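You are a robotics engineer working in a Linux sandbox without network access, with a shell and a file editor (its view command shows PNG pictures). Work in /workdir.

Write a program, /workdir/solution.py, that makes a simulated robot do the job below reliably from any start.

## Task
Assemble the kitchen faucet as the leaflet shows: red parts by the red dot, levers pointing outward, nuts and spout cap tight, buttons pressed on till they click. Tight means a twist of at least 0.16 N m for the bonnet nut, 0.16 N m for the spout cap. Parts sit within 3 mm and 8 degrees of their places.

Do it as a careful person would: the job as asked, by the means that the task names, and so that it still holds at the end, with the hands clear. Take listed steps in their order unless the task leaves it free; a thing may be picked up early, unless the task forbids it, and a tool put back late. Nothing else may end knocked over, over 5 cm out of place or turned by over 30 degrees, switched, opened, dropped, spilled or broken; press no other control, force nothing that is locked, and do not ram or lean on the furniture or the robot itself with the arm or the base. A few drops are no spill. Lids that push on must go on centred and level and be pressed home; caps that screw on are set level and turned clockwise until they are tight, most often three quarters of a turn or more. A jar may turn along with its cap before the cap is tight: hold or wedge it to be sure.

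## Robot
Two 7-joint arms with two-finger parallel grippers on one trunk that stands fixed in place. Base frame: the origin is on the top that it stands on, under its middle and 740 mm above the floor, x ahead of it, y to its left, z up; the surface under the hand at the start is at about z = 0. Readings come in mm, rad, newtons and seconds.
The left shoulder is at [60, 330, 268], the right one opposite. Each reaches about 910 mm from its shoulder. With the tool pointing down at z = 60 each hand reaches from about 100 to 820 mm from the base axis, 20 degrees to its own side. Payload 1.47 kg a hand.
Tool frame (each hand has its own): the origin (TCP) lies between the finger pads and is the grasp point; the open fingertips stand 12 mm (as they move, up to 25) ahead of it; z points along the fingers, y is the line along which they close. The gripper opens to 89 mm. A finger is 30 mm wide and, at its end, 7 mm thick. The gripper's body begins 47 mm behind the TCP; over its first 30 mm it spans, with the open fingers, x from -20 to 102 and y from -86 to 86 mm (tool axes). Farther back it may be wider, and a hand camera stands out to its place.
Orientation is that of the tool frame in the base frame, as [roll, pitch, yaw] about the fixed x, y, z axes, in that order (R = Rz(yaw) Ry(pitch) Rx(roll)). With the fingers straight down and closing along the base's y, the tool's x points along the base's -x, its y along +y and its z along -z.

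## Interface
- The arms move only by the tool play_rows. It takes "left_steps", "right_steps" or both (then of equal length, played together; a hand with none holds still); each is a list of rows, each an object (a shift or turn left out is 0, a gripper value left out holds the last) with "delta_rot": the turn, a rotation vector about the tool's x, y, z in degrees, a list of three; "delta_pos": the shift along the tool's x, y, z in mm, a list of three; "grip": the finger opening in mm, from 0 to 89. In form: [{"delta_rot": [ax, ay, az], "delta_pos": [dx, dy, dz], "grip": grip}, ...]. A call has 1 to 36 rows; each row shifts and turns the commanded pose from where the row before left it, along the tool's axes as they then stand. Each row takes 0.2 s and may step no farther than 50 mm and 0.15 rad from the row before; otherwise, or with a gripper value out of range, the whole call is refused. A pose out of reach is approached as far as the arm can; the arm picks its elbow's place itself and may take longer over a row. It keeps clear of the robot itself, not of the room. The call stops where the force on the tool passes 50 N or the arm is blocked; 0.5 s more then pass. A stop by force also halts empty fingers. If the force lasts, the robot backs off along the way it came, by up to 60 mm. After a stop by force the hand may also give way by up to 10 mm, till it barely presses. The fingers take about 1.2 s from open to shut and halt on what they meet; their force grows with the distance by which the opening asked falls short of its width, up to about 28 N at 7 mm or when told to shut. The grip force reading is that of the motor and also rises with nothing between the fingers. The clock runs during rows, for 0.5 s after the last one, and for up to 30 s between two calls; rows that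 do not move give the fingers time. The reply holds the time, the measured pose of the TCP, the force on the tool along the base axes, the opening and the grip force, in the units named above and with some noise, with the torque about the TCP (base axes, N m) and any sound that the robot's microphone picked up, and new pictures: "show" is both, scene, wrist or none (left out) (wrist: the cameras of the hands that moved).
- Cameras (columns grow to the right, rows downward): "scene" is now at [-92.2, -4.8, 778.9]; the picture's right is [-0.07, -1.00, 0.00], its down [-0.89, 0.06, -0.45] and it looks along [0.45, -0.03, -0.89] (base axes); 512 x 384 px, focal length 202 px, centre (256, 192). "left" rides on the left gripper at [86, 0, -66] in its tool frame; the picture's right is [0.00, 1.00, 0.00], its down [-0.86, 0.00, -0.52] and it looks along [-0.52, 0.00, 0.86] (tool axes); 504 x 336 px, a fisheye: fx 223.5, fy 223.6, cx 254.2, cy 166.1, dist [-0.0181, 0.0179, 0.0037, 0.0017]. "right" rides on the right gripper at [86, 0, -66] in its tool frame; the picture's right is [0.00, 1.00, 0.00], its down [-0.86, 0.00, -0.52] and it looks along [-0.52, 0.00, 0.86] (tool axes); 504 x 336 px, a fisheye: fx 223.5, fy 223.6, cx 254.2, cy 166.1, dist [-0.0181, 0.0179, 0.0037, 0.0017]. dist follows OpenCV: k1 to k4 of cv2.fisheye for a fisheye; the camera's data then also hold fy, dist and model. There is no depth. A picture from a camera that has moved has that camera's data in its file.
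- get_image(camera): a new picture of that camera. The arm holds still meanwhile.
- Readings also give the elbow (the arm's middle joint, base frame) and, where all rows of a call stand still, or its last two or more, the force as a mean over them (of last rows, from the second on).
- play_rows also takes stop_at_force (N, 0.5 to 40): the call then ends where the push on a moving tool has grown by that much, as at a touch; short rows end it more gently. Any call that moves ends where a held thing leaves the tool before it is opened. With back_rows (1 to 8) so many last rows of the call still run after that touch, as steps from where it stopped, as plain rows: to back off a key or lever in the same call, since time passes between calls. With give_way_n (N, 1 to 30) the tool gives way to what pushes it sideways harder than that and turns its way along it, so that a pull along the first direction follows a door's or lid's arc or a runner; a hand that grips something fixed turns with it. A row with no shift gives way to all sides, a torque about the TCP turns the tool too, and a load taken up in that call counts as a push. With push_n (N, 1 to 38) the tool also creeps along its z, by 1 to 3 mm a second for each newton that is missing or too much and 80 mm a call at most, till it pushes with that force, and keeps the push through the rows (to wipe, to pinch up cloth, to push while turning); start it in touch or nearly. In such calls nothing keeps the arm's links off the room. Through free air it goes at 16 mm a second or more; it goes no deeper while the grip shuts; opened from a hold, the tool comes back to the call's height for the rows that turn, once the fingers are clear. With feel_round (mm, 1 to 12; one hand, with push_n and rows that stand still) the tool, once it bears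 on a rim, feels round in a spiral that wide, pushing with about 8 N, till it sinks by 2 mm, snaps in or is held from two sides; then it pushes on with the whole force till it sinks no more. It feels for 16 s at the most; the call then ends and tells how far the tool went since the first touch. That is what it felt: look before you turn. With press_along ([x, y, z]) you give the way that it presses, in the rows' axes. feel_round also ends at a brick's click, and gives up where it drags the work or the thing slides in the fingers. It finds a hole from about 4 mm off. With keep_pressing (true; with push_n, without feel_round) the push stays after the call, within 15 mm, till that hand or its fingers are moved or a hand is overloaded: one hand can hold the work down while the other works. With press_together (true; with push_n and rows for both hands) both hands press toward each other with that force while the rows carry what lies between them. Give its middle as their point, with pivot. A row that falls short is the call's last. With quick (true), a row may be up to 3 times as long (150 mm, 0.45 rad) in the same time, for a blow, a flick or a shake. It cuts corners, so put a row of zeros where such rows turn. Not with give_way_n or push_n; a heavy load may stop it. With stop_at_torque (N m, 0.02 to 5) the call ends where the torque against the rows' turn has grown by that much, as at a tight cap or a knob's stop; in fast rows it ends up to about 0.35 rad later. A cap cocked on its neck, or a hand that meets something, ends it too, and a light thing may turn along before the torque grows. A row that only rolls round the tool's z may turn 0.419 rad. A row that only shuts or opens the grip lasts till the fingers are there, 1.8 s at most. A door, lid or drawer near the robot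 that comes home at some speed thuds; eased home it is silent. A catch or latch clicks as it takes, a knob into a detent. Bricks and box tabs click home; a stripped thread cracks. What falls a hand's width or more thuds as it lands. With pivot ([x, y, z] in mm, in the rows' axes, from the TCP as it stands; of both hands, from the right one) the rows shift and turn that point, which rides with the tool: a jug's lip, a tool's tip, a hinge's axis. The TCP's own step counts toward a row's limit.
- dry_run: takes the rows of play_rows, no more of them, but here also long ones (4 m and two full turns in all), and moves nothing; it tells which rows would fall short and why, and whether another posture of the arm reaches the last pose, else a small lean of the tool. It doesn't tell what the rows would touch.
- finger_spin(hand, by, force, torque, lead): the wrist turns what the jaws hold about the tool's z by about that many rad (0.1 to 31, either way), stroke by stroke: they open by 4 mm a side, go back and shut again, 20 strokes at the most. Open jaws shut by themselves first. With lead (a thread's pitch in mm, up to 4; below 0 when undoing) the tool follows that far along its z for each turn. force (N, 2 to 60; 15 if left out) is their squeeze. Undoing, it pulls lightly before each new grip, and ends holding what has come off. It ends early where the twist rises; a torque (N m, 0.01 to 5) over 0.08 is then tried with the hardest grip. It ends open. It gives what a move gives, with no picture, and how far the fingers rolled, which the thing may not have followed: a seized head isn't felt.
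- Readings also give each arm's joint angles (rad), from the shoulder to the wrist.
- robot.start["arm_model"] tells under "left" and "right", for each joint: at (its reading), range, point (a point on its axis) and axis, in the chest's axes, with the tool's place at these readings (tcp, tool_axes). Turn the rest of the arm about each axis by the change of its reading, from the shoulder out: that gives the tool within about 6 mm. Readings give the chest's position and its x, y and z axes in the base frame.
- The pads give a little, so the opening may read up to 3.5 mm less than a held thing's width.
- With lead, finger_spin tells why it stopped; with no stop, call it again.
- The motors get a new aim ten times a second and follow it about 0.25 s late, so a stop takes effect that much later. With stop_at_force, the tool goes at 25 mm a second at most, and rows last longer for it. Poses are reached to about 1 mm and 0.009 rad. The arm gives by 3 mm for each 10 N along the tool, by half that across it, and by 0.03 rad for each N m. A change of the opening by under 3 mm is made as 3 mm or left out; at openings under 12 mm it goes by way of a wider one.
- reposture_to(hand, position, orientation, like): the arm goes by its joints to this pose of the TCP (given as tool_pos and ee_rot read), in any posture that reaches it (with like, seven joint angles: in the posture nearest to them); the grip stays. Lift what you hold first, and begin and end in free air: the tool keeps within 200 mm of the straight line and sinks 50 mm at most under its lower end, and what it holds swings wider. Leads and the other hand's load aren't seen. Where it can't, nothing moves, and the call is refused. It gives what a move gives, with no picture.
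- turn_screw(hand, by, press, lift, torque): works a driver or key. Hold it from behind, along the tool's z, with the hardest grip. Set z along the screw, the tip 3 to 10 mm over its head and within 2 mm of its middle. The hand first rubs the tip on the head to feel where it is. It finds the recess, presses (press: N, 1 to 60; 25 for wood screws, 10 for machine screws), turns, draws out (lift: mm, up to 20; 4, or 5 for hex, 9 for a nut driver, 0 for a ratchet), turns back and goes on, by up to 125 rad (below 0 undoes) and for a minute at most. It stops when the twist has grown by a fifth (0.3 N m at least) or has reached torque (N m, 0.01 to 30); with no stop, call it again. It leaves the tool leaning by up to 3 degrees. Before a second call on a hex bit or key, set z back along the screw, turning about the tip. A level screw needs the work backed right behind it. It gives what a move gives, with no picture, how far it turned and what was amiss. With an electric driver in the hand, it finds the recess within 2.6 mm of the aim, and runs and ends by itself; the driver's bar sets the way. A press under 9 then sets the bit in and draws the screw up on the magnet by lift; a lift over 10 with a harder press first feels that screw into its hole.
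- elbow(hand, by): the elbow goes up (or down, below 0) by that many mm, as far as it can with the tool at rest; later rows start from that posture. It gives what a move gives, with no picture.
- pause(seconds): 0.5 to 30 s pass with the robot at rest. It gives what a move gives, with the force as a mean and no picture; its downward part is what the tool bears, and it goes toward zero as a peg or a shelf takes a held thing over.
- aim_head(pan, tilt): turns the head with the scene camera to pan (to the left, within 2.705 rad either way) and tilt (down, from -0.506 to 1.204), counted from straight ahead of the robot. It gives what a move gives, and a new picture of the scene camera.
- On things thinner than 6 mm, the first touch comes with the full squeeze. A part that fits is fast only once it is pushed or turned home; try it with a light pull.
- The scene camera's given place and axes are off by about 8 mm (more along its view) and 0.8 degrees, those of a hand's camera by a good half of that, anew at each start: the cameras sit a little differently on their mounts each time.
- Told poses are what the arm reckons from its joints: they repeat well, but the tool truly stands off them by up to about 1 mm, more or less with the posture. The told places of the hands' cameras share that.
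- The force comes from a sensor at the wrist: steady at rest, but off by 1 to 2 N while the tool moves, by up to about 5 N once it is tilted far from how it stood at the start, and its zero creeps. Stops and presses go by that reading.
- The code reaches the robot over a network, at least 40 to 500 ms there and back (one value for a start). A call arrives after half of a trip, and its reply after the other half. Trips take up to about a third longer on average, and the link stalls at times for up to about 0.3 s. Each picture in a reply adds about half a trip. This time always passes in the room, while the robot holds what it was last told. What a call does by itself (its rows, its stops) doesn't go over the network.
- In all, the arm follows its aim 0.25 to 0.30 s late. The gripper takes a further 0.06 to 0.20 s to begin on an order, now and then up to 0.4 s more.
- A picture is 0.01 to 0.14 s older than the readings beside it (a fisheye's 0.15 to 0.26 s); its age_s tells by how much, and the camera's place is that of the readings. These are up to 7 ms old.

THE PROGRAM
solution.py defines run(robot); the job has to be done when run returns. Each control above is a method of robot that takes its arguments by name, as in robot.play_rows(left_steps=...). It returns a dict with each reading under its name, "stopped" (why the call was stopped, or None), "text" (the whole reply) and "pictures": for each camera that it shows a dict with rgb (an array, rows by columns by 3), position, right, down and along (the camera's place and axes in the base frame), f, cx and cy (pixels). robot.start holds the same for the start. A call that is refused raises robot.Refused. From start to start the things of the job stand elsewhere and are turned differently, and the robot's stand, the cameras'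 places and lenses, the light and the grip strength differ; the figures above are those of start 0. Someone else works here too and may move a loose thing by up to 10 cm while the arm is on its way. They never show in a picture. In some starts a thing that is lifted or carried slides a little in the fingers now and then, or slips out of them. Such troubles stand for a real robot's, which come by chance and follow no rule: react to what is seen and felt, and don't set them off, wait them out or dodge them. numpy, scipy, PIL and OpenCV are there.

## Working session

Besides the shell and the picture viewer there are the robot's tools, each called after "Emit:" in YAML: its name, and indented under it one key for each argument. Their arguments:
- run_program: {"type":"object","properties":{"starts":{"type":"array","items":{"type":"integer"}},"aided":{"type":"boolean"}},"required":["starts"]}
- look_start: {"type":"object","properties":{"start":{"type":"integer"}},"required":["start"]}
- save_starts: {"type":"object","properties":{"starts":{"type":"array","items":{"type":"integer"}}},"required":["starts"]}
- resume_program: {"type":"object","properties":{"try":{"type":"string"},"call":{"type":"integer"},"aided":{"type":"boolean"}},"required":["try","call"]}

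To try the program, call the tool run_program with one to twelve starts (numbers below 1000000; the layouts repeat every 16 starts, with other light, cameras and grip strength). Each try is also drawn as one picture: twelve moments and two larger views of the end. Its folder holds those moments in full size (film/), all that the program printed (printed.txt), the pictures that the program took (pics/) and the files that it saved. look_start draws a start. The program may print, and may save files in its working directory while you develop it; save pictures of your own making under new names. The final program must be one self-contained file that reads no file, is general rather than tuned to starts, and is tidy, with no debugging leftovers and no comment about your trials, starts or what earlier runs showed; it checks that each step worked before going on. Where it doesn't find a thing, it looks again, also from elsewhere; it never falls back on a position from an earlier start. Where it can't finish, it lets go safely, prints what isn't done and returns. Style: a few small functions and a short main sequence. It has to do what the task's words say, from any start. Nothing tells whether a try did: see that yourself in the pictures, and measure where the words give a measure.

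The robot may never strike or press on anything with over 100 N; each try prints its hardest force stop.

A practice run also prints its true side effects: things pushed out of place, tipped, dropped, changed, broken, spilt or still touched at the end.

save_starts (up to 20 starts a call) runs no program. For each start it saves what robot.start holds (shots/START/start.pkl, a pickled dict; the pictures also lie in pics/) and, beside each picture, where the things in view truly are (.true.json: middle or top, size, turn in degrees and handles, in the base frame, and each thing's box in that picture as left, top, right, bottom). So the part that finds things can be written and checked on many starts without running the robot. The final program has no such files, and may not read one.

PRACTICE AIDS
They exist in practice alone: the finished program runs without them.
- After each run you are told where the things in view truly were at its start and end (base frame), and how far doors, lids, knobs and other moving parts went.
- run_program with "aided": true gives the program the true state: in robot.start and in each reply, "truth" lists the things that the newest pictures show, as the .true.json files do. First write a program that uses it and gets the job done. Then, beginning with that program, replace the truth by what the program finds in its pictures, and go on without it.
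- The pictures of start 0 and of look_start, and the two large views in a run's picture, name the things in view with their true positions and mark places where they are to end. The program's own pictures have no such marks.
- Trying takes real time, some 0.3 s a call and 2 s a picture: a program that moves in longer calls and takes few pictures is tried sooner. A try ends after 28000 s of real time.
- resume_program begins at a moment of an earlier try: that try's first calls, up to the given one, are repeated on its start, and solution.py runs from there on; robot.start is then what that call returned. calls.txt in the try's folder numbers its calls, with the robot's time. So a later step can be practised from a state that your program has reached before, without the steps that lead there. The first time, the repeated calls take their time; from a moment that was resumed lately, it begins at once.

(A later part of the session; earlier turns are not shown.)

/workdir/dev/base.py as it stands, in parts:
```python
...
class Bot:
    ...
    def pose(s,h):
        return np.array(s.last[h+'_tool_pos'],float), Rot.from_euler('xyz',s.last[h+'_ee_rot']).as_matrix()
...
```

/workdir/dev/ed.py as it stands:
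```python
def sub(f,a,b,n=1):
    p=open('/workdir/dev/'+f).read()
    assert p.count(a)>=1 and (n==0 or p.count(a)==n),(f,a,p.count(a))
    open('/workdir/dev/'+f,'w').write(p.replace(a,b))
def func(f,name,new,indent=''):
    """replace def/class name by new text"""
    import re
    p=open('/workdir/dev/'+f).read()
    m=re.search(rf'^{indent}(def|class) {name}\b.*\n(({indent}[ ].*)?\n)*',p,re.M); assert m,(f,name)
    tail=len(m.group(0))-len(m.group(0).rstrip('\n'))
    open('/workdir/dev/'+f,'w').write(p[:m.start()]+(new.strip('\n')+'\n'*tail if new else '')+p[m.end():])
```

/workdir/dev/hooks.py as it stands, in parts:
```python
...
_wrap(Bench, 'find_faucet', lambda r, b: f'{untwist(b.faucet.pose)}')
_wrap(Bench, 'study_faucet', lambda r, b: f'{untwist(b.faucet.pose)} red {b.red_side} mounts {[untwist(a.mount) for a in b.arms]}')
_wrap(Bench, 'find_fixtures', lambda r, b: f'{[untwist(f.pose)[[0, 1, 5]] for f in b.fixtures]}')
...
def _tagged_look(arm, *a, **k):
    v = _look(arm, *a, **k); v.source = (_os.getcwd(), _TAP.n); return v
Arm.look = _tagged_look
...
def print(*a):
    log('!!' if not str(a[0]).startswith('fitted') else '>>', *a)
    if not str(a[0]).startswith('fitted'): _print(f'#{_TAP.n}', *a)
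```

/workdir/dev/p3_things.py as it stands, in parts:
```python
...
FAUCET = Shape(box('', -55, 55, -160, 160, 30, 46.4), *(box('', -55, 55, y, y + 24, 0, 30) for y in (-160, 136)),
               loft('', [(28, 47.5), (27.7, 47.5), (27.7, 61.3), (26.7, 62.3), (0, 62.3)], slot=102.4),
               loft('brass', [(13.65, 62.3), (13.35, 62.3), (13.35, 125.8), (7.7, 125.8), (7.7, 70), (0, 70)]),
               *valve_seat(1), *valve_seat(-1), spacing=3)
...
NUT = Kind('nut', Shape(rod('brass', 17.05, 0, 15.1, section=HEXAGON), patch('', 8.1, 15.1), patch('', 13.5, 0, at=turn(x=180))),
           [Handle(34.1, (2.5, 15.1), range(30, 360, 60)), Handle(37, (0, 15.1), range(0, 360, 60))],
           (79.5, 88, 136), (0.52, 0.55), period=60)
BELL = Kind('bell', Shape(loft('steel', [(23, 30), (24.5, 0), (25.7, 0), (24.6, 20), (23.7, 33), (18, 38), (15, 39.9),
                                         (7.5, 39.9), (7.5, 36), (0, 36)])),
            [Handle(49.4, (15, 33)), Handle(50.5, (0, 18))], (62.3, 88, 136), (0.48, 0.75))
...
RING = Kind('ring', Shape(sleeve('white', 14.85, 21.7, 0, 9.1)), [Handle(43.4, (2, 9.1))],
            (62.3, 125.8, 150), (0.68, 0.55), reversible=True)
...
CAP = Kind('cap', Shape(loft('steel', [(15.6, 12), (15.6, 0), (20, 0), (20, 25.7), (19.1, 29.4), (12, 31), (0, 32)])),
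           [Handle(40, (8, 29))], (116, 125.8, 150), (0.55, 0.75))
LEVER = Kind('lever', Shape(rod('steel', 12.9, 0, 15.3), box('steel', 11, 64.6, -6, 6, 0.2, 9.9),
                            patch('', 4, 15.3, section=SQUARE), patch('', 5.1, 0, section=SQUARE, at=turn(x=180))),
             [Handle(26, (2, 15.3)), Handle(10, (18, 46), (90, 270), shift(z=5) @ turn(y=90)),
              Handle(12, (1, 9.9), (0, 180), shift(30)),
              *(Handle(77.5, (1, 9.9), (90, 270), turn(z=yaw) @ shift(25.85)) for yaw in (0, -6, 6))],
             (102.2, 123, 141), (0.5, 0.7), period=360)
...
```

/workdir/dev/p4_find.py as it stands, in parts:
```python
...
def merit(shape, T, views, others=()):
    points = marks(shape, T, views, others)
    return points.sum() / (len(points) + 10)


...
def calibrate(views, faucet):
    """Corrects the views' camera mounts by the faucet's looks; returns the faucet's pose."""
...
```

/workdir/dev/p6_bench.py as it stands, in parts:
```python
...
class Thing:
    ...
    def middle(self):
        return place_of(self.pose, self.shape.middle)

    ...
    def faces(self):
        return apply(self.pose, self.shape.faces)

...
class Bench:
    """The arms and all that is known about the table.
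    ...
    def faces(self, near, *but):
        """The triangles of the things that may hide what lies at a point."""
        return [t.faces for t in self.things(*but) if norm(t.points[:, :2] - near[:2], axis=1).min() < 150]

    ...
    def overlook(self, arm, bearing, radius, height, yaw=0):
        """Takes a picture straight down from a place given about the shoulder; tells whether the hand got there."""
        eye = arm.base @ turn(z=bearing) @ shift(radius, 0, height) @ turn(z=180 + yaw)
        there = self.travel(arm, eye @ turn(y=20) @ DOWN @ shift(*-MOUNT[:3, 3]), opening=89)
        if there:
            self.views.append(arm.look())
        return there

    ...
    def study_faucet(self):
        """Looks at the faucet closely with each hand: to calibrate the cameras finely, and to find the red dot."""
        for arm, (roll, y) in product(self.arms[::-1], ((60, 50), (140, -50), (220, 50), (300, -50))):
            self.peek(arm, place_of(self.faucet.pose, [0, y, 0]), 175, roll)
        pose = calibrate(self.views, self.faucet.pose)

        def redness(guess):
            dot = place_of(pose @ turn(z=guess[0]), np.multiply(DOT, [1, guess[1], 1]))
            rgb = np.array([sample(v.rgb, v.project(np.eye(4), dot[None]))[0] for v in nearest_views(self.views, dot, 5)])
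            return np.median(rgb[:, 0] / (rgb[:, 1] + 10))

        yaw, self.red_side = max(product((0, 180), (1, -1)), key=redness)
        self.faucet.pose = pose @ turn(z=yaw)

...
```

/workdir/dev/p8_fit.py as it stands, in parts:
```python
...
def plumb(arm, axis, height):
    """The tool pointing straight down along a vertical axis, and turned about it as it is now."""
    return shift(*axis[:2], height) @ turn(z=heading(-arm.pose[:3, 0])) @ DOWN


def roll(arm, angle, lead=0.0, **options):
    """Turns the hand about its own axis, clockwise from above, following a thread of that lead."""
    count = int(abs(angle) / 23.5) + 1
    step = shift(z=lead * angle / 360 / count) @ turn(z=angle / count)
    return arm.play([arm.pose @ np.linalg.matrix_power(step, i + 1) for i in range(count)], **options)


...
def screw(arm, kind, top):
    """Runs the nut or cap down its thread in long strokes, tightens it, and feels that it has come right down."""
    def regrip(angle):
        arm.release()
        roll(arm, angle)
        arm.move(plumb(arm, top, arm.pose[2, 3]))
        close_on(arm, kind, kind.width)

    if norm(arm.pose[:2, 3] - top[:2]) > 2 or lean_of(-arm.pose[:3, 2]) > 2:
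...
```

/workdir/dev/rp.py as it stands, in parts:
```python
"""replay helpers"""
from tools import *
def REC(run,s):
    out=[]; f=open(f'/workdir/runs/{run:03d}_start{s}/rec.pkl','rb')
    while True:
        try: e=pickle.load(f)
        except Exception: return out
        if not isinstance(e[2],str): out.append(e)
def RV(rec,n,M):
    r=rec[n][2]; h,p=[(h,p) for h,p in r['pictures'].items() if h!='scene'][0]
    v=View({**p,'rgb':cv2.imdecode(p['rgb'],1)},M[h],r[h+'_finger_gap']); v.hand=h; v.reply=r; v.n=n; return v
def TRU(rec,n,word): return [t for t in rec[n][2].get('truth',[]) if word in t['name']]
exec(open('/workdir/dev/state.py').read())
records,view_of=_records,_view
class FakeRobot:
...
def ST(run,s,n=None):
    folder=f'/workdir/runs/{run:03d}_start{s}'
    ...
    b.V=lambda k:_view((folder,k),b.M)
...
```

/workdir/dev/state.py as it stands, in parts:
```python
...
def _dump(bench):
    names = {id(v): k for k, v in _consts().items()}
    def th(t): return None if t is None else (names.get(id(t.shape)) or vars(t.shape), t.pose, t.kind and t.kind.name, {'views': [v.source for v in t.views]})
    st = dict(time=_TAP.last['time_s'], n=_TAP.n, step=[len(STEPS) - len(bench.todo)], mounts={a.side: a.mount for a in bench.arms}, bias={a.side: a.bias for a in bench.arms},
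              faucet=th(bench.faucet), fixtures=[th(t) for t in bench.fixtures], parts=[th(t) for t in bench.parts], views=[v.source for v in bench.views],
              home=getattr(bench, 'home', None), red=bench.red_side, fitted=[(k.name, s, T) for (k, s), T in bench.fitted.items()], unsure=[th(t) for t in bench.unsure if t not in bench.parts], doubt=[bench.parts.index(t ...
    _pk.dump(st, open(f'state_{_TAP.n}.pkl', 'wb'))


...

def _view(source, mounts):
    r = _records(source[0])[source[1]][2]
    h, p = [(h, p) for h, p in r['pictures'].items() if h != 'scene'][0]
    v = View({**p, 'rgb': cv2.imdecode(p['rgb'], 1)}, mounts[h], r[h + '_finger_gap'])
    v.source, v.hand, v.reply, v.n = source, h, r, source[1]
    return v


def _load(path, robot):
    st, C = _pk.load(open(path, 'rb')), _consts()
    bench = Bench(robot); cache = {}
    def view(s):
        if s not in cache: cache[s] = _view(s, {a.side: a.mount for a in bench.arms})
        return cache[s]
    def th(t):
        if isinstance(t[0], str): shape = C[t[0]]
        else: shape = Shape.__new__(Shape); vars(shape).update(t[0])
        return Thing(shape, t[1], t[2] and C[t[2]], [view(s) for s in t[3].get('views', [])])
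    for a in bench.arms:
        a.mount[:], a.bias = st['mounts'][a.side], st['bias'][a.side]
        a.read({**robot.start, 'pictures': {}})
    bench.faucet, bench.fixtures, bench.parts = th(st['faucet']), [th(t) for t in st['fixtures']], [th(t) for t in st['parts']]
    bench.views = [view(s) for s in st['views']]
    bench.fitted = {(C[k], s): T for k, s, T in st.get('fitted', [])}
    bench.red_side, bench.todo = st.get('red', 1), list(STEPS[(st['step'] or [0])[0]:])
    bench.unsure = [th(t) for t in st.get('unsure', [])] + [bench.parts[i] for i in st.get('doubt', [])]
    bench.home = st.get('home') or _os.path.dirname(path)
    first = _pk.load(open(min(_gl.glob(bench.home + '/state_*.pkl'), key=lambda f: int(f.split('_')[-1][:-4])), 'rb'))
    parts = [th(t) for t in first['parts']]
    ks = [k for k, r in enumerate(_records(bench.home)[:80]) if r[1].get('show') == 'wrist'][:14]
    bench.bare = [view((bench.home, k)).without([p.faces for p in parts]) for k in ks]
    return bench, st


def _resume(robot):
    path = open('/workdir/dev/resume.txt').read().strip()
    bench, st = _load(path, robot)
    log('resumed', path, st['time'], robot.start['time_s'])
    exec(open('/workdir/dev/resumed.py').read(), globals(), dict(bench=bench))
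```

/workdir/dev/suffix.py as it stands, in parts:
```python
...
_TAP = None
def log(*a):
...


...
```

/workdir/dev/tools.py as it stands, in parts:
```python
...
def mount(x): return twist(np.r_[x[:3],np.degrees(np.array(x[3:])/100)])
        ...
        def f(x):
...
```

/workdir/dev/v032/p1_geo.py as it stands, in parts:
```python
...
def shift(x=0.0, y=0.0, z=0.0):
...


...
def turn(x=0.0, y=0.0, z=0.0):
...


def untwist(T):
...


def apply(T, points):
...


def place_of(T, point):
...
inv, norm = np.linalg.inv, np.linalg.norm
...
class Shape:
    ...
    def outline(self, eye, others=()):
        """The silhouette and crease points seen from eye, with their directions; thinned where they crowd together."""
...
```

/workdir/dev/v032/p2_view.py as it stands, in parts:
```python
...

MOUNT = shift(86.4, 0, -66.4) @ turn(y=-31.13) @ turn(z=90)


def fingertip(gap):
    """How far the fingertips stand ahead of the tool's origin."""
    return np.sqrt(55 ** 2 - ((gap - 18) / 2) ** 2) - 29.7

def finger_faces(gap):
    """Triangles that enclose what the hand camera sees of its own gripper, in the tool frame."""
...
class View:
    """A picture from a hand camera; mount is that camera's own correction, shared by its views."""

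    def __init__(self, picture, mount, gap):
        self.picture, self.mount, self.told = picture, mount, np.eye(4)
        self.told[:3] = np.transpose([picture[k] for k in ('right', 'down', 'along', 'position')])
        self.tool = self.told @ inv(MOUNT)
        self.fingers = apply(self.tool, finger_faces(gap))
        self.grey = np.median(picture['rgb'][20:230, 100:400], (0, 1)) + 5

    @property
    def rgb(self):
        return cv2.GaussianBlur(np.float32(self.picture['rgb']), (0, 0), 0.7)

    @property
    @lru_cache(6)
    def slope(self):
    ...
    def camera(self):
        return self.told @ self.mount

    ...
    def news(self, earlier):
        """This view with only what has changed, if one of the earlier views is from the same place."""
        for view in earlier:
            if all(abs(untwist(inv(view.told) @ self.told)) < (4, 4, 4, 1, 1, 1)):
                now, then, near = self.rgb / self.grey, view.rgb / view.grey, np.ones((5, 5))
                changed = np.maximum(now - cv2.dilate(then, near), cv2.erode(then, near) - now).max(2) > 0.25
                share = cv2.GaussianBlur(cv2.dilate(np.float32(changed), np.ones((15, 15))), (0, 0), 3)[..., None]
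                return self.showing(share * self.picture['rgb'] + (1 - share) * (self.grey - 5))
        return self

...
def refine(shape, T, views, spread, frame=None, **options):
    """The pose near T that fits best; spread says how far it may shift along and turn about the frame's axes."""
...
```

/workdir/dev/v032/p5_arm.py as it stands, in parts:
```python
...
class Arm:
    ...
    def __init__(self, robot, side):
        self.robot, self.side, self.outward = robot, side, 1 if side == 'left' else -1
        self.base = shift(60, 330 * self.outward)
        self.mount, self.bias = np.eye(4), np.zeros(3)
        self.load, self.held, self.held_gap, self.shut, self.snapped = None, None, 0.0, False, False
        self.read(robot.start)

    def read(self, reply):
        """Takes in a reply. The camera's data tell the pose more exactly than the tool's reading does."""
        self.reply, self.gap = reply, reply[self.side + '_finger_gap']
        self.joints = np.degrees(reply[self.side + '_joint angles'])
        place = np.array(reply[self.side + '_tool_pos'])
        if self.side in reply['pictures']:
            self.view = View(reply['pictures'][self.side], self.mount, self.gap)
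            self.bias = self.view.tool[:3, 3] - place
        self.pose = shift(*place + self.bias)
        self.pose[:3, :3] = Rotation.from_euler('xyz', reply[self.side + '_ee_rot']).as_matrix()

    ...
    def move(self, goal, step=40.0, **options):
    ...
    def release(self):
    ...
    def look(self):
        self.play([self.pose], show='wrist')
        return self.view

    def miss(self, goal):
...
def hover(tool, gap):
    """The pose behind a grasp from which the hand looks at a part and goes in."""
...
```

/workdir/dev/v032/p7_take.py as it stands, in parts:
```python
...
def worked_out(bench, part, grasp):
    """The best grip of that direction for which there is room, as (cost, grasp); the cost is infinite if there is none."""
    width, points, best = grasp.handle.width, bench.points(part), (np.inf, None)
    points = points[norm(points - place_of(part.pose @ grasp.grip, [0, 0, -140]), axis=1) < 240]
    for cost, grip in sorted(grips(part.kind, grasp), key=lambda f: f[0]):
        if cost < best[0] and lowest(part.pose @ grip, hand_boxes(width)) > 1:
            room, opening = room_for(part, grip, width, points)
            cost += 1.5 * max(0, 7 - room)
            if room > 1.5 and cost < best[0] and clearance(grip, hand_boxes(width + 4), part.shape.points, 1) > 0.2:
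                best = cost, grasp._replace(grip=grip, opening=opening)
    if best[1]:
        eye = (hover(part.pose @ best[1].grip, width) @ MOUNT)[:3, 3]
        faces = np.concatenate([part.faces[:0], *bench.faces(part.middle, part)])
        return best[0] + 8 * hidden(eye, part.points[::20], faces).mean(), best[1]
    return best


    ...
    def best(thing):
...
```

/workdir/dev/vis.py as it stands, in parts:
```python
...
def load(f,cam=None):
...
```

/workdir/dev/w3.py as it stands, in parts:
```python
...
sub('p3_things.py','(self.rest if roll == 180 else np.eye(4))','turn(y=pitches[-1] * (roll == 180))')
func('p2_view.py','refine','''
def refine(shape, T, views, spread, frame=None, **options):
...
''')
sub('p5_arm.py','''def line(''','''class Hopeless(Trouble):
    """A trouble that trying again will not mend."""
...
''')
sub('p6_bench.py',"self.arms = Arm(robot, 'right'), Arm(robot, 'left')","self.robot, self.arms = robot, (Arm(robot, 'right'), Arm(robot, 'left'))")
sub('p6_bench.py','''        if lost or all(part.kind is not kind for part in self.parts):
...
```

```bash
cd /workdir/dev; cat t57.py t52.py; ls -la cand_a_* feat_a.pkl episodes.pkl
```

```text
"""runs the close search on the episodes; caches the candidates"""
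from episodes import *
tag,part,parts=sys.argv[1],int(sys.argv[2]),int(sys.argv[3])
E=pickle.load(open('episodes.pkl','rb'))
def setup(e):
    run,s=re.search(r'(\d+)_start(\d+)',e['folder']).groups()
    records.__defaults__[0].keys()-{e['folder']} and records.__defaults__[0].clear()
    b=ST(int(run),int(s),e['state']); kind=KINDS[e['kind']]
    guess=[p for p in b.unsure if p.kind is kind and norm(p.middle[:2]-e['c'])<5]
    b.parts=[p for p in b.parts if not (p in b.unsure or p.kind is kind and norm(p.middle[:2]-e['c'])<30)]
    b.views=[b.V(k) for k in e['ks']]
    seat=b.faucet.pose@b.seat(*b.todo[0]) if b.todo[0][0] is kind else None
    return b,kind,guess,seat
def right(kind,T,truth):
    m,lean=place_of(T,kind.shape.middle),lean_of(T[:3,2])
    for t in truth:
        d=abs(lean-t['tilt'])
        if kind is RING: d=min(d,abs(180-lean-t['tilt']))
        if norm(m-t['centre'])<(14 if kind is SPOUT else 6) and d<20: return True
    return False
if __name__=='__main__':
    out={}
    for i,e in list(enumerate(E))[len(E)*part//parts:len(E)*(part+1)//parts]:
        try: b,kind,guess,seat=setup(e)
        except Exception as x: print(i,'setup failed',repr(x)); continue
        t0=time.time(); found=b.search(kind,[b.views[:1],b.views],e['c']-160,e['c']+160,seat,[g.pose for g in guess])
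        out[i]=[t.pose for t in found]
        best=b.likeliest(found) if found and b.rate(found[0])[0]>0.8*kind.least[0] else None
        print(i,os.path.basename(e['folder']),e['ks'][0],kind.name,[(t['centre'],t['tilt']) for t in e['truth']],'OK' if (right(kind,best.pose,e['truth']) if best else not e['truth']) else 'WRONG',
              best and (best.middle.round(1).tolist(),round(lean_of(best.pose[:3,2])),round(b.evidence(best))),f'{time.time()-t0:.0f}s',flush=True)
        pickle.dump(out,open(f'cand_{tag}_{part}.pkl','wb'))
"""offline coverage of the grasp planner on dropped parts: t52.py KIND N seed"""
from t29 import *
K={'bell':(BELL,(0,180,109,109,109)),'lever':(LEVER,(0,0,175,175,90)),'button':(BUTTONS['red'],(0,180,90,90)),'nut':(NUT,(0,180,90,90)),'cap':(CAP,(0,180,90,90)),
   'cart':(CARTRIDGES['red'],(78,)),'div':(DIVERTER,(78,78,180)),'ring':(RING,(0,0,90)),'spout':(SPOUT,(90,-90))}
def reach(arm,poses):
    P=TRUNK.points
    return all(arm.strain(T)<np.inf for T in poses[-3:]) and all(clearance(T,hand_boxes(40),P)>20 for T in poses[-3:])
Arm.reaches=reach
def case(name,i):
    kind,rolls=K[name]; rng=np.random.default_rng(i); b=world(i%16)
    for step in STEPS:
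        P=[p for p in b.parts if p.kind is step[0]]
        if P: b.parts.remove(P[0])
        if step[0] is kind: break
        b.add(step,b.seat(*step)); b.todo.pop(0)
    tree=cKDTree(b.points()); R=turn(z=rng.uniform(0,360))@turn(x=rng.choice(rolls))
    if kind is NUT: R=R@turn(z=0)
    rest=resting(kind.shape,R); pts=apply(rest,kind.shape.points[::3])
    def free(xy): return tree.query(pts+[*xy,0])[0].min()>3.5 and min(norm(xy-[60,y]) for y in (330,-330))>70 and norm(xy)>60
    while True:
        xy=b.faucet.pose[:2,3]+rng.normal(size=2)*[110,170]
        if 30<xy[0]<600 and free(xy) and not all(abs(xy-b.faucet.pose[:2,3])<(50,150)): break
    if rng.random()<0.7:
        for _ in range(20):
            d=unit(rng.normal(size=2)); q=xy.copy()
            for k in range(150 if kind is not LEVER else 0):
                if not free(q+2*d): break
                q=q+2*d
            if kind is LEVER or k<149 and 30<q[0]<650: xy=q; break
    p=Thing(kind.shape,shift(*xy)@rest,kind); b.parts.append(p)
    for a in b.arms: a.pose=a.unpolar(0,370,380,0,0,180); a.gap=60
    return b,p,b.faucet.pose@b.seat(*step)
def solve(b,p,seat):
    refused=[]
    for g in grasps(b,p,seat):
        arm,tool=g.arm,p.pose@g.grip; over=hover(tool,g.handle.width)
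        if len(refused)==40: break
        if not repeats(refused,arm,tool):
            if arm.reaches([over,tool]) and route(arm,over,arm.boxes(g.opening),b.points()): return g
            refused.append((arm,tool))
    return len(refused)
if __name__=='__main__':
    name=sys.argv[1]; ids=range(int(sys.argv[2])) if len(sys.argv)==3 else map(int,sys.argv[3:]); bad=[]; t0=time.time()
    for i in ids:
        b,p,seat=case(name,i); t1=time.time(); g=solve(b,p,seat)
        if isinstance(g,int):
            o=obstacle(b,p,seat)
            if o: continue
            near=min(b.things(p),key=lambda t:cKDTree(t.points).query(p.points)[0].min()); nm=near.kind.name if near.kind else {id(TRUNK):'trunk',id(LEAFLET):'leaflet',id(RACK):'rack',id(STAND):'stand'}.get(id(near.shape),'faucet')
            bad.append(i); print(f'  {name} {i}: at {p.middle[:2].round()} rel {(p.middle-b.faucet.pose[:3,3])[:2].round()} lean {lean_of(p.pose[:3,2]):.0f} by {nm} refused {g} {time.time()-t1:.0f}s',flush=True)
    print(name,'bad',len(bad),*bad,f'{time.time()-t0:.0f}s')
-rw-r--r-- 1 agent agent    273352 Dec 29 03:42 cand_a_0.pkl
-rw-r--r-- 1 agent agent    325364 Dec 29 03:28 cand_a_1.pkl
-rw-r--r-- 1 agent agent     63855 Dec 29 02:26 episodes.pkl
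-rw-r--r-- 1 agent agent 154122764 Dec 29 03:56 feat_a.pkl
```

```bash
cd /workdir/dev; rm -rf v033; mkdir v033; cp p?_*.py state.py tools.py rp.py hooks.py suffix.py v033/; cat > t69.py <<'E'
from rp import *
import sys
for run,s in [(32,4000),(32,4002),(32,4006),(32,4005),(33,4014),(33,4011)]:
    n0=min(int(f.split('_')[-1][:-4]) for f in glob.glob(f'/workdir/runs/{run:03d}_start{s}/state_*.pkl'))
    for mode in 'cam','read':
        b=ST(run,s,n0)
        if mode=='read':
            for v in b.views:
                r,h=v.reply,v.hand; T=shift(*r[h+'_tool_pos']); T[:3,:3]=Rotation.from_euler('xyz',r[h+'_ee_rot']).as_matrix(); v.told=T@MOUNT
        F=calibrate(b.views,b.faucet.pose); F=calibrate(b.views,F)
        near=b.views[-8:]; res=[]
        for v in near:
            T=refine(FAUCET,F,[v],[1.5,1.5,0.7,0,0,0.2]); res.append(untwist(inv(F)@T)[:3])
        print(s,mode,untwist(F)[[0,1,5]],'merit',round(merit(FAUCET,F,b.views),4),'view scatter',np.sqrt((np.array(res)**2).mean(0)))
    records.__defaults__[0].clear()
E
python3 t69.py
```

```text
4000 cam [399.93 -49.43   0.06] merit 0.7215 view scatter [0.31 0.94 0.19]
4000 read [400.32 -49.52   0.02] merit 0.7243 view scatter [0.24 0.76 0.24]
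4002 cam [ 401.17 -149.51   -0.02] merit 0.7211 view scatter [0.59 0.48 0.11]
4002 read [ 400.78 -149.62    0.01] merit 0.7222 view scatter [0.57 0.37 0.07]
4006 cam [400.99 -49.89  -0.03] merit 0.6922 view scatter [1.41 1.08 0.21]
4006 read [400.8  -50.19  -0.  ] merit 0.7034 view scatter [1.09 0.68 0.15]
4005 cam [400.52  -0.45  -0.07] merit 0.7346 view scatter [0.18 0.3  0.15]
4005 read [399.83  -0.11  -0.04] merit 0.7351 view scatter [0.1  0.19 0.18]
4014 cam [400.09  -0.4   -0.13] merit 0.7127 view scatter [0.53 0.69 0.15]
4014 read [399.4   -0.52  -0.14] merit 0.7141 view scatter [0.46 0.64 0.21]
4011 cam [398.57 -51.4    0.17] merit 0.6091 view scatter [0.77 0.15 0.11]
4011 read [398.92 -51.62  -0.06] merit 0.6042 view scatter [0.36 0.27 0.13]
```

```bash
cd /workdir/dev; cat > t69.py <<'E'
from rp import *
import sys
for run,s in [(32,4006),(32,4000),(32,4002),(32,4005),(33,4014),(33,4011)]:
    n0=min(int(f.split('_')[-1][:-4]) for f in glob.glob(f'/workdir/runs/{run:03d}_start{s}/state_*.pkl'))
    b=ST(run,s,n0)
    for v in b.views:
        r,h=v.reply,v.hand; T=shift(*r[h+'_tool_pos']); T[:3,:3]=Rotation.from_euler('xyz',r[h+'_ee_rot']).as_matrix(); v.told=T@MOUNT
    F=calibrate(b.views,b.faucet.pose); F=calibrate(b.views,F)
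    def report(tag,h,F):
        V=[v for v in b.views if v.hand==h]
        res=np.array([untwist(inv(F)@refine(FAUCET,F,[v],[1.5,1.5,0.7,0,0,0.2]))[:3] for v in V[-4:]])
        # table-level consistency: parts seen in the close views
        sc=[]
        for p in b.parts:
            if p.kind in (NUT,RING,BELL,CAP,LEVER):
                W=[v for v in V[-4:] if len(v.outline(p.shape,p.pose,b.faces(p.middle,p)))>0.6*len(p.shape.outline((inv(p.pose)@v.camera)[:3,3])) and norm(v.camera[:2,3]-p.middle[:2])<260]
                if len(W)>1:
                    P=np.array([refine(p.shape,p.pose,[v],[3,3,0,0,0,0],others=b.faces(p.middle,p))[:2,3] for v in W]); sc+=list(norm(P-P.mean(0),axis=1)*np.sqrt(len(W)/(len(W)-1)))
        print(s,tag,h[0],untwist(F)[[0,1,5]],'mount',untwist(b.M[h]),'merit',round(merit(FAUCET,F,V),3),'scatter',res.std(0),'parts',len(sc),np.round(np.sqrt(np.mean(np.square(sc))),2))
    for h in b.M: report('joint',h,F)
    for h in b.M:
        V=[v for v in b.views if v.hand==h]; G=calibrate(V,calibrate(V,F)); report('alone',h,G)
    records.__defaults__[0].clear()
E
python3 t69.py 2>&1 | grep -v -i warn
```

```text
  ret = _var(a, axis=axis, dtype=dtype, out=out, ddof=ddof,
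  arrmean = um.true_divide(arrmean, div, out=arrmean,
  ret = ret.dtype.type(ret / rcount)
  return _methods._mean(a, axis=axis, dtype=dtype,
  ret = ret.dtype.type(ret / rcount)
4006 joint r [400.8  -50.19  -0.  ] mount [-2.73 -6.43  2.47 -0.12  0.3  -0.47] merit 0.679 scatter [0.87 0.91 0.07] parts 5 1.74
4006 joint l [400.8  -50.19  -0.  ] mount [ 1.63 -0.03  2.06 -0.18 -0.17  0.26] merit 0.731 scatter [0.15 0.24 0.08] parts 7 0.52
4006 alone r [399.42 -49.92   0.07] mount [-3.89 -5.65  2.88 -0.13  0.37 -0.57] merit 0.73 scatter [0.15 0.2  0.07] parts 5 0.23
4006 alone l [401.28 -50.25  -0.  ] mount [ 1.67  0.02  2.02 -0.11 -0.18  0.23] merit 0.735 scatter [0.12 0.1  0.1 ] parts 7 0.42
4000 joint r [400.32 -49.52   0.02] mount [ 0.08  2.89  1.63 -0.09 -0.48 -0.23] merit 0.726 scatter [0.19 0.27 0.11] parts 4 0.48
4000 joint l [400.32 -49.52   0.02] mount [-1.04  4.86 -9.87  0.39 -0.05 -0.4 ] merit 0.722 scatter [0.24 0.14 0.23] parts 3 0.8
4000 alone r [400.38 -50.19  -0.1 ] mount [ 0.07  2.34  1.78 -0.23 -0.44 -0.16] merit 0.732 scatter [0.08 0.26 0.08] parts 4 0.24
4000 alone l [400.33 -48.76   0.16] mount [-1.03  4.44 -9.64  0.26 -0.06 -0.46] merit 0.728 scatter [0.08 0.2  0.2 ] parts 3 0.73
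4002 joint r [ 400.78 -149.62    0.01] mount [-0.84  0.88  2.93 -0.54  0.05 -0.16] merit 0.735 scatter [0.18 0.36 0.03] parts 2 0.56
4002 joint l [ 400.78 -149.62    0.01] mount [-1.08  0.46 -0.04 -0.13 -0.86  0.08] merit 0.704 scatter [0.29 0.17 0.03] parts 7 0.95
4002 alone r [ 401.21 -149.29    0.04] mount [-0.82  1.06  2.69 -0.43  0.04 -0.18] merit 0.739 scatter [0.08 0.22 0.03] parts 4 0.55
4002 alone l [ 400.16 -149.99   -0.02] mount [-1.13  0.45 -0.01 -0.16 -0.82  0.15] merit 0.717 scatter [0.18 0.17 0.05] parts 7 0.68
4005 joint r [399.83  -0.11  -0.04] mount [-2.05  3.8  -1.8   0.05 -0.16  0.24] merit 0.744 scatter [0.1  0.08 0.21] parts 2 0.52
4005 joint l [399.83  -0.11  -0.04] mount [ 5.53 -1.43  9.67  0.16 -0.19  0.11] merit 0.725 scatter [0.07 0.15 0.13] parts 2 0.38
4005 alone r [399.81  -0.21   0.01] mount [-2.05  3.75 -1.8   0.04 -0.15  0.23] merit 0.744 scatter [0.11 0.07 0.21] parts 2 0.54
4005 alone l [399.85  -0.    -0.12] mount [ 5.53 -1.48  9.69  0.16 -0.2   0.12] merit 0.724 scatter [0.08 0.13 0.12] parts 2 0.39
4014 joint r [399.4   -0.52  -0.14] mount [-1.81  2.5   7.93  0.22  0.02  0.64] merit 0.708 scatter [0.24 0.52 0.02] parts 5 0.52
4014 joint l [399.4   -0.52  -0.14] mount [ -0.09   1.78 -10.88   0.51  -0.04  -0.1 ] merit 0.719 scatter [0.1  0.19 0.15] parts 3 0.28
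4014 alone r [399.85   0.13   0.01] mount [-1.69  2.59  7.4   0.33  0.02  0.6 ] merit 0.713 scatter [0.12 0.15 0.06] parts 5 0.47
4014 alone l [398.95  -0.9   -0.27] mount [ -0.25   1.84 -10.91   0.51   0.01  -0.01] merit 0.722 scatter [0.06 0.21 0.19] parts 3 0.23
4011 joint r [398.92 -51.62  -0.06] mount [-1.63  4.41 -2.02 -0.05 -0.    0.3 ] merit 0.604 scatter [0.32 0.25 0.13] parts 2 2.85
4011 joint l [398.92 -51.62  -0.06] mount [-1.62  5.09  2.03  0.27 -0.42  0.37] merit 0.0 scatter nan parts 0 nan
4011 alone r [397.67 -51.23  -0.08] mount [-1.61  5.56 -2.24 -0.11  0.08  0.34] merit 0.597 scatter [0.35 0.16 0.07] parts 2 4.14
4011 alone l [398.92 -51.62  -0.06] mount [-1.62  5.09  2.03  0.27 -0.42  0.37] merit 0.0 scatter nan parts 0 nan
```

```bash
cd /workdir/dev; python3 - <<'E'
from ed import *
sub('p2_view.py','''MOUNT = shift(86.4, 0, -66.4) @ turn(y=-31.13) @ turn(z=90)
''','''EYE = np.array([86, 0, -66])  # about where a hand's camera sits in the tool frame
''')
sub('p2_view.py','''    """A picture from a hand camera; mount is that camera's own correction, shared by its views."""

    def __init__(self, picture, mount, gap):
        self.picture, self.mount, self.told = picture, mount, np.eye(4)
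        self.told[:3] = np.transpose([picture[k] for k in ('right', 'down', 'along', 'position')])
        self.tool = self.told @ inv(MOUNT)
        self.fingers = apply(self.tool, finger_faces(gap))
''','''    """A picture from a hand camera; mount is that camera's pose in the tool frame, and is shared by its views."""

    def __init__(self, picture, tool, mount, gap):
        self.picture, self.tool, self.mount = picture, tool, mount
        self.fingers = apply(tool, finger_faces(gap))
''')
sub('p2_view.py','return self.told @ self.mount','return self.tool @ self.mount')
sub('p2_view.py','inv(view.told) @ self.told','inv(view.tool) @ self.tool')
sub('p5_arm.py','''        self.mount, self.bias = np.eye(4), np.zeros(3)
''','')
sub('p5_arm.py','''        self.read(robot.start)
''','''        self.read(robot.start)
        camera = np.eye(4)
        camera[:3] = np.transpose([robot.start['pictures'][side][key] for key in ('right', 'down', 'along', 'position')])
        self.mount = inv(self.pose) @ camera
''')
func('p5_arm.py','read','''
    def read(self, reply):
        self.reply, self.gap = reply, reply[self.side + '_finger_gap']
        self.joints = np.degrees(reply[self.side + '_joint angles'])
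        self.pose = shift(*reply[self.side + '_tool_pos'])
        self.pose[:3, :3] = Rotation.from_euler('xyz', reply[self.side + '_ee_rot']).as_matrix()
''','    ')
sub('p5_arm.py','''        return self.view
''','''        return View(self.reply['pictures'][self.side], self.pose, self.mount, self.gap)
''')
sub('p6_bench.py','shift(*-MOUNT[:3, 3])','shift(*-EYE)')
sub('p7_take.py','''eye = (hover(part.pose @ best[1].grip, width) @ MOUNT)[:3, 3]''','''eye = place_of(hover(part.pose @ best[1].grip, width), EYE)''')
sub('p6_bench.py','''        pose = calibrate(self.views, self.faucet.pose)
''','''        pose = np.mean([calibrate([v for v in self.views if v.mount is arm.mount], self.faucet.pose) for arm in self.arms], 0)
''')
sub('p8_fit.py','''    def regrip(angle):
        arm.release()
        roll(arm, angle)
        arm.move(plumb(arm, top, arm.pose[2, 3]))
''','''    def regrip(angle):
        height = arm.pose[2, 3]
        arm.release()
        roll(arm, angle)
        arm.move(plumb(arm, top, height))
''')
# dev tools
sub('state.py',"mounts={a.side: a.mount for a in bench.arms}, bias={a.side: a.bias for a in bench.arms},","mounts={a.side: a.mount for a in bench.arms}, v2=1,")
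sub('state.py',"""    v = View({**p, 'rgb': cv2.imdecode(p['rgb'], 1)}, mounts[h], r[h + '_finger_gap'])""","""    v = View({**p, 'rgb': cv2.imdecode(p['rgb'], 1)}, _tool(r, h), mounts[h], r[h + '_finger_gap'])""")
sub('state.py',"def _view(source, mounts):","""MOUNT = shift(86.4, 0, -66.4) @ turn(y=-31.13) @ turn(z=90)
def _tool(r, h):
    T = shift(*r[h + '_tool_pos']); T[:3, :3] = Rotation.from_euler('xyz', r[h + '_ee_rot']).as_matrix(); return T


def _view(source, mounts):""")
sub('state.py',"""    bench = Bench(robot); cache = {}""","""    real = robot.start; robot.start = {**real, 'pictures': {h: dict(right=[1,0,0], down=[0,1,0], along=[0,0,1], position=[0,0,0]) for h in ('left', 'right')}}
    bench = Bench(robot); cache = {}; robot.start = real""")
sub('state.py',"""        a.mount[:], a.bias = st['mounts'][a.side], st['bias'][a.side]
""","""        a.mount[:] = st['mounts'][a.side] if st.get('v2') else MOUNT @ shift(z=3.1 * ('033_start4014' in path and a.side == 'left')) @ st['mounts'][a.side]
""")
sub('hooks.py',"[untwist(a.mount) for a in b.arms]","[untwist(inv(MOUNT) @ a.mount) for a in b.arms]")
sub('hooks.py',"v.source = (_os.getcwd(), _TAP.n); return v","v.source = (_os.getcwd(), _TAP.n); arm.view = v; return v")
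sub('rp.py',"v=View({**p,'rgb':cv2.imdecode(p['rgb'],1)},M[h],r[h+'_finger_gap'])","v=View({**p,'rgb':cv2.imdecode(p['rgb'],1)},_tool(r,h),M[h],r[h+'_finger_gap'])")
E
grep -n "MOUNT\|\.told\|\.bias\|arm\.view" p?_*.py; ./mk.sh; cat t29.py | head -40; cat t48.py
```

```text
 1721 10627 82936 solution.py
from tools import *
ALLK=[*CARTRIDGES.values(),NUT,NUT,BELL,BELL,DIVERTER,RING,SPOUT,CAP,LEVER,LEVER,*BUTTONS.values()]
class FR:
    start={'pictures':{},'left_joint angles':[0]*7,'right_joint angles':[0]*7,**{f'{s}_tool_pos':[300,0,300] for s in('left','right')},**{f'{s}_finger_gap':89 for s in('left','right')},**{f'{s}_ee_rot':[3.14,0,3.14] for s in('left','right')}}
def world(s):
    b=Bench(FR()); F=pickle.load(open(f'cal{s}.pkl','rb'))[0]
    if F[0,0]<0: F=F@turn(z=180)
    b.faucet=Thing(FAUCET,F); b.red_side=1
    fx,ps=pickle.load(open(f'world{s}.pkl','rb'))
    b.fixtures=[Thing([LEAFLET,RACK,STAND][i],T) for T,i in fx]; b.parts=[Thing(ALLK[i].shape,T,ALLK[i]) for T,i in ps]
    return b
def desc(b,p,g):
    tool=p.pose@g.grip; q=g.arm.polar(tool); room=room_for(p,g.grip,g.handle.width,b.points(p))[0]; off=inv(g.grip)[:3,3]
    return f'{p.kind.name} {p.middle[:2].round()} sq={g.square} h={p.kind.handles.index(g.handle)} {g.arm.side} r={q[1]:.0f} lean={norm(q[3:5]):.0f} roll={q[5]:.0f} strain={g.arm.strain(tool):.1f} room={room:.1f} open={g.opening-g.handle.width:.0f} off={off.round(1)} low={lowest(tool,hand_boxes(g.handle.width)):.1f}',g.arm.strain(tool),room,off
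if __name__=='__main__':
  for s in map(int,sys.argv[2:]):
    b=world(s); out=f'{s}:'; t=time.time()
    for kind,side in STEPS:
        P=[p for p in b.parts if p.kind is kind]
        if not P: out+=f' NO {kind.name}'; continue
        seat=b.faucet.pose@b.seat(kind,side); p=min(P,key=lambda p:norm(p.middle-seat[:3,3])); t1=time.time()
        o=obstacle(b,p,seat)
        if o: out+=f'\n   OBSTACLE for {kind.name}: {o.kind.name} {o.middle.round()}'
        g=next(grasps(b,p,seat),None)
        if g:
            d,st,room,off=desc(b,p,g)
            if sys.argv[1]=='v' or not g.square or st>3 or room<4.4 or abs(off[0])>1 or time.time()-t1>3: out+=f'\n   {d} [{time.time()-t1:.1f}s]'
        else: out+=f'\n   {kind.name} {p.middle.round()} NONE [{time.time()-t1:.1f}s]'
        b.parts.remove(p); b.faucet.shape=b.faucet.shape.joined(kind.shape,b.seat(kind,side))
    print(out,f' [{time.time()-t:.0f}s]',flush=True)
"""regression: fixtures + parts on recorded first surveys"""
from t43 import *
NAME={'spout cap':CAP,'swivel spout':SPOUT,'cold button':BUTTONS['blue'],'hot button':BUTTONS['red'],'lever handle':LEVER,'bonnet nut':NUT,'bell cover':BELL,'hot cartridge':CARTRIDGES['red'],'cold cartridge':CARTRIDGES['blue'],'spray diverter':DIVERTER,'bearing ring':RING}
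for a in sys.argv[1:]:
    run,s=map(int,a.split(':')); folder=f'/workdir/runs/{run:03d}_start{s}'
    n=min(int(f.split('_')[-1][:-4]) for f in glob.glob(folder+'/state_*.pkl'))
    b=ST(run,s,n); rec=records(folder); sv=looks(b,'survey>')[:14]; cl=looks(b,'study_faucet>')
    truth={}
    for k in sv:
        for t in rec[k][2].get('truth',[]):
            if t['name'] in NAME: truth[t['name'],tuple(np.int32(np.round(np.array(t['centre'])/8)))]=t
    old=b.fixtures; b.parts=[]; b.bare=[]; b.views=[b.V(k) for k in sv]; t0=time.time()
    fm=merit(FAUCET,b.faucet.pose,nearest_views(b.views,b.faucet.pose[:3,3],5))
    b.find_fixtures(); b.views+=[b.V(k) for k in cl]; b.find_parts(None)
    print(a,f'{time.time()-t0:.0f}s faucet {fm:.2f} fixtures',[(round(b.rate(f)[0],2),round(min(norm(f.middle-o.middle) for o in old))) for f in b.fixtures],len(old),'missing',[k.name for k in b.missing()])
    print('   ',' '.join(f"{p.kind.name.replace('cartridge','c').replace('button','b').replace(' ','')}:{b.rate(p)[0]:.2f}/{min(norm(p.middle-t['centre']) for t in truth.values() if NAME[t['name']] is p.kind):.0f}" for p in b.parts),flush=True)
    records.__defaults__[0].clear()
```

```bash
cd /workdir/dev; python3 - <<'E'
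from ed import *
sub('state.py',"""    parts = [th(t) for t in first['parts']]
""","""    parts = [th(t) for t in first['parts']]
    if not st.get('v2'):
        f = bench.home + '/recal.pkl'
        if not _os.path.exists(f):
            ks = [int(l[1:].split()[0]) for l in open(bench.home + '/log.txt') if l[0] == '#' and "'show'" in l and ('survey>' in l or 'study_faucet>' in l) and int(l[1:].split()[0]) < 84]
            V = [view((bench.home, k)) for k in ks]
            for a in bench.arms:
                for _ in range(2): calibrate([v for v in V if v.mount is a.mount], bench.faucet.pose)
            _pk.dump({a.side: a.mount for a in bench.arms}, open(f, 'wb'))
        for a in bench.arms: a.mount[:] = _pk.load(open(f, 'rb'))[a.side]
""")
E
cat > t70.py <<'E'
from t57 import *
E
grep -c "" /dev/null; cp episodes.pkl episodes_a.pkl; time python3 episodes.py; grep -n -E "'show'" ../runs/033_start4011/log.txt | head -30 | cut -c1-80
```

```text
0
291
[(('lever', (0,)), 42), (('red button', (0,)), 39), (('bell', (0,)), 34), (('blue button', (0,)), 26), (('nut', (0,)), 20), (('blue cartridge', (0,)), 15), (('cap', (0,)), 13), (('lever', ()), 12), (('lever', (0, 0)), 11), (('ring', (0,)), 10), (('spout', (0, 90)), 10), (('nut', (0, 0)), 9), (('bell', ()), 8), (('diverter', (0,)), 5), (('nut', (90,)), 5), (('red button', (180,)), 5), (('red cartridge', (0,)), 4), (('red button', (90,)), 4), (('spout', (0,)), 3), (('lever', (90,)), 3), (('diverter', (90,)), 2), (('spout', (90,)), 2), (('lever', (180,)), 2), (('bell', (180,)), 2), (('bell', (0, 0)), 1), (('bell', (90,)), 1), (('nut', (180,)), 1), (('red button', ()), 1), (('bell', (0, 180)), 1)]
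4:#6 t=19 R survey>overlook>look 1 {'show': 'wrist'} p=[ 214.3 -552.3  256.7] ya
6:#9 t=23 R survey>overlook>look 1 {'show': 'wrist'} p=[ 425.  -540.9  258.1] ya
8:#12 t=27 R survey>overlook>look 1 {'show': 'wrist'} p=[ 299.7 -351.3  257.2] y
10:#15 t=31 R survey>overlook>look 1 {'show': 'wrist'} p=[ 438.9 -296.2  258.8] 
12:#18 t=35 R survey>overlook>look 1 {'show': 'wrist'} p=[403.9 -88.4 258.1] yaw
14:#21 t=39 R survey>overlook>look 1 {'show': 'wrist'} p=[ 275.1 -180.6  257.7] 
16:#24 t=43 R survey>overlook>look 1 {'show': 'wrist'} p=[196.  -72.7 258.1] yaw
19:#29 t=54 L survey>overlook>look 1 {'show': 'wrist'} p=[215.1 552.8 258. ] yaw
21:#32 t=58 L survey>overlook>look 1 {'show': 'wrist'} p=[425.  541.1 257.4] yaw
23:#35 t=63 L survey>overlook>look 1 {'show': 'wrist'} p=[300.1 351.9 258.2] yaw
25:#38 t=66 L survey>overlook>look 1 {'show': 'wrist'} p=[439.  296.8 258.6] yaw
27:#41 t=71 L survey>overlook>look 1 {'show': 'wrist'} p=[403.8  88.4 259. ] yaw
29:#44 t=75 L survey>overlook>look 1 {'show': 'wrist'} p=[274.4 180.5 258.4] yaw
31:#47 t=78 L survey>overlook>look 1 {'show': 'wrist'} p=[195.8  73.8 258. ] yaw
35:#50 t=98 L study_faucet>peek>look 1 {'show': 'wrist'} p=[401.4  -1.5 175.7] y
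37:#53 t=103 L study_faucet>peek>look 1 {'show': 'wrist'} p=[ 401.9 -101.1  175.
39:#56 t=109 L study_faucet>peek>look 1 {'show': 'wrist'} p=[401.   -1.5 174.2] 
41:#59 t=114 L study_faucet>peek>look 1 {'show': 'wrist'} p=[ 401.2 -101.4  176.
45:#65 t=133 R study_faucet>peek>look 1 {'show': 'wrist'} p=[402.4  -2.6 173.8] 
47:#68 t=138 R study_faucet>peek>look 1 {'show': 'wrist'} p=[ 401.5 -101.9  175.
49:#71 t=144 R study_faucet>peek>look 1 {'show': 'wrist'} p=[400.1  -1.4 175.3] 
51:#74 t=149 R study_faucet>peek>look 1 {'show': 'wrist'} p=[ 401.3 -102.7  173.
59:#77 t=186 R look_around>overlook>look 1 {'show': 'wrist'} p=[ 387.1 -420.7  1
61:#80 t=192 R look_around>peek>look 1 {'show': 'wrist'} p=[ 443.6 -435.8  130.4
63:#83 t=198 R look_around>peek>look 1 {'show': 'wrist'} p=[ 443.9 -435.8  130.3
65:#86 t=205 R look_around>peek>look 1 {'show': 'wrist'} p=[ 443.6 -436.   130.5
94:#95 t=258 L take>sight>look 1 {'show': 'wrist'} p=[299.4 -77.3 107.3] yaw=-89
98:#99 t=262 L take>sight>look 1 {'show': 'wrist'} p=[297.8 -75.1 107.3] yaw=-72
104:#105 t=271 L fit>lift>look 1 {'show': 'wrist'} p=[297.6 -76.  107.6] yaw=-63
107:#108 t=275 L insert>aim>look 1 {'show': 'wrist'} p=[401.4  51.9 167.7] yaw=-
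real	0m5.557s
user	0m4.453s
sys	0m0.840s
```

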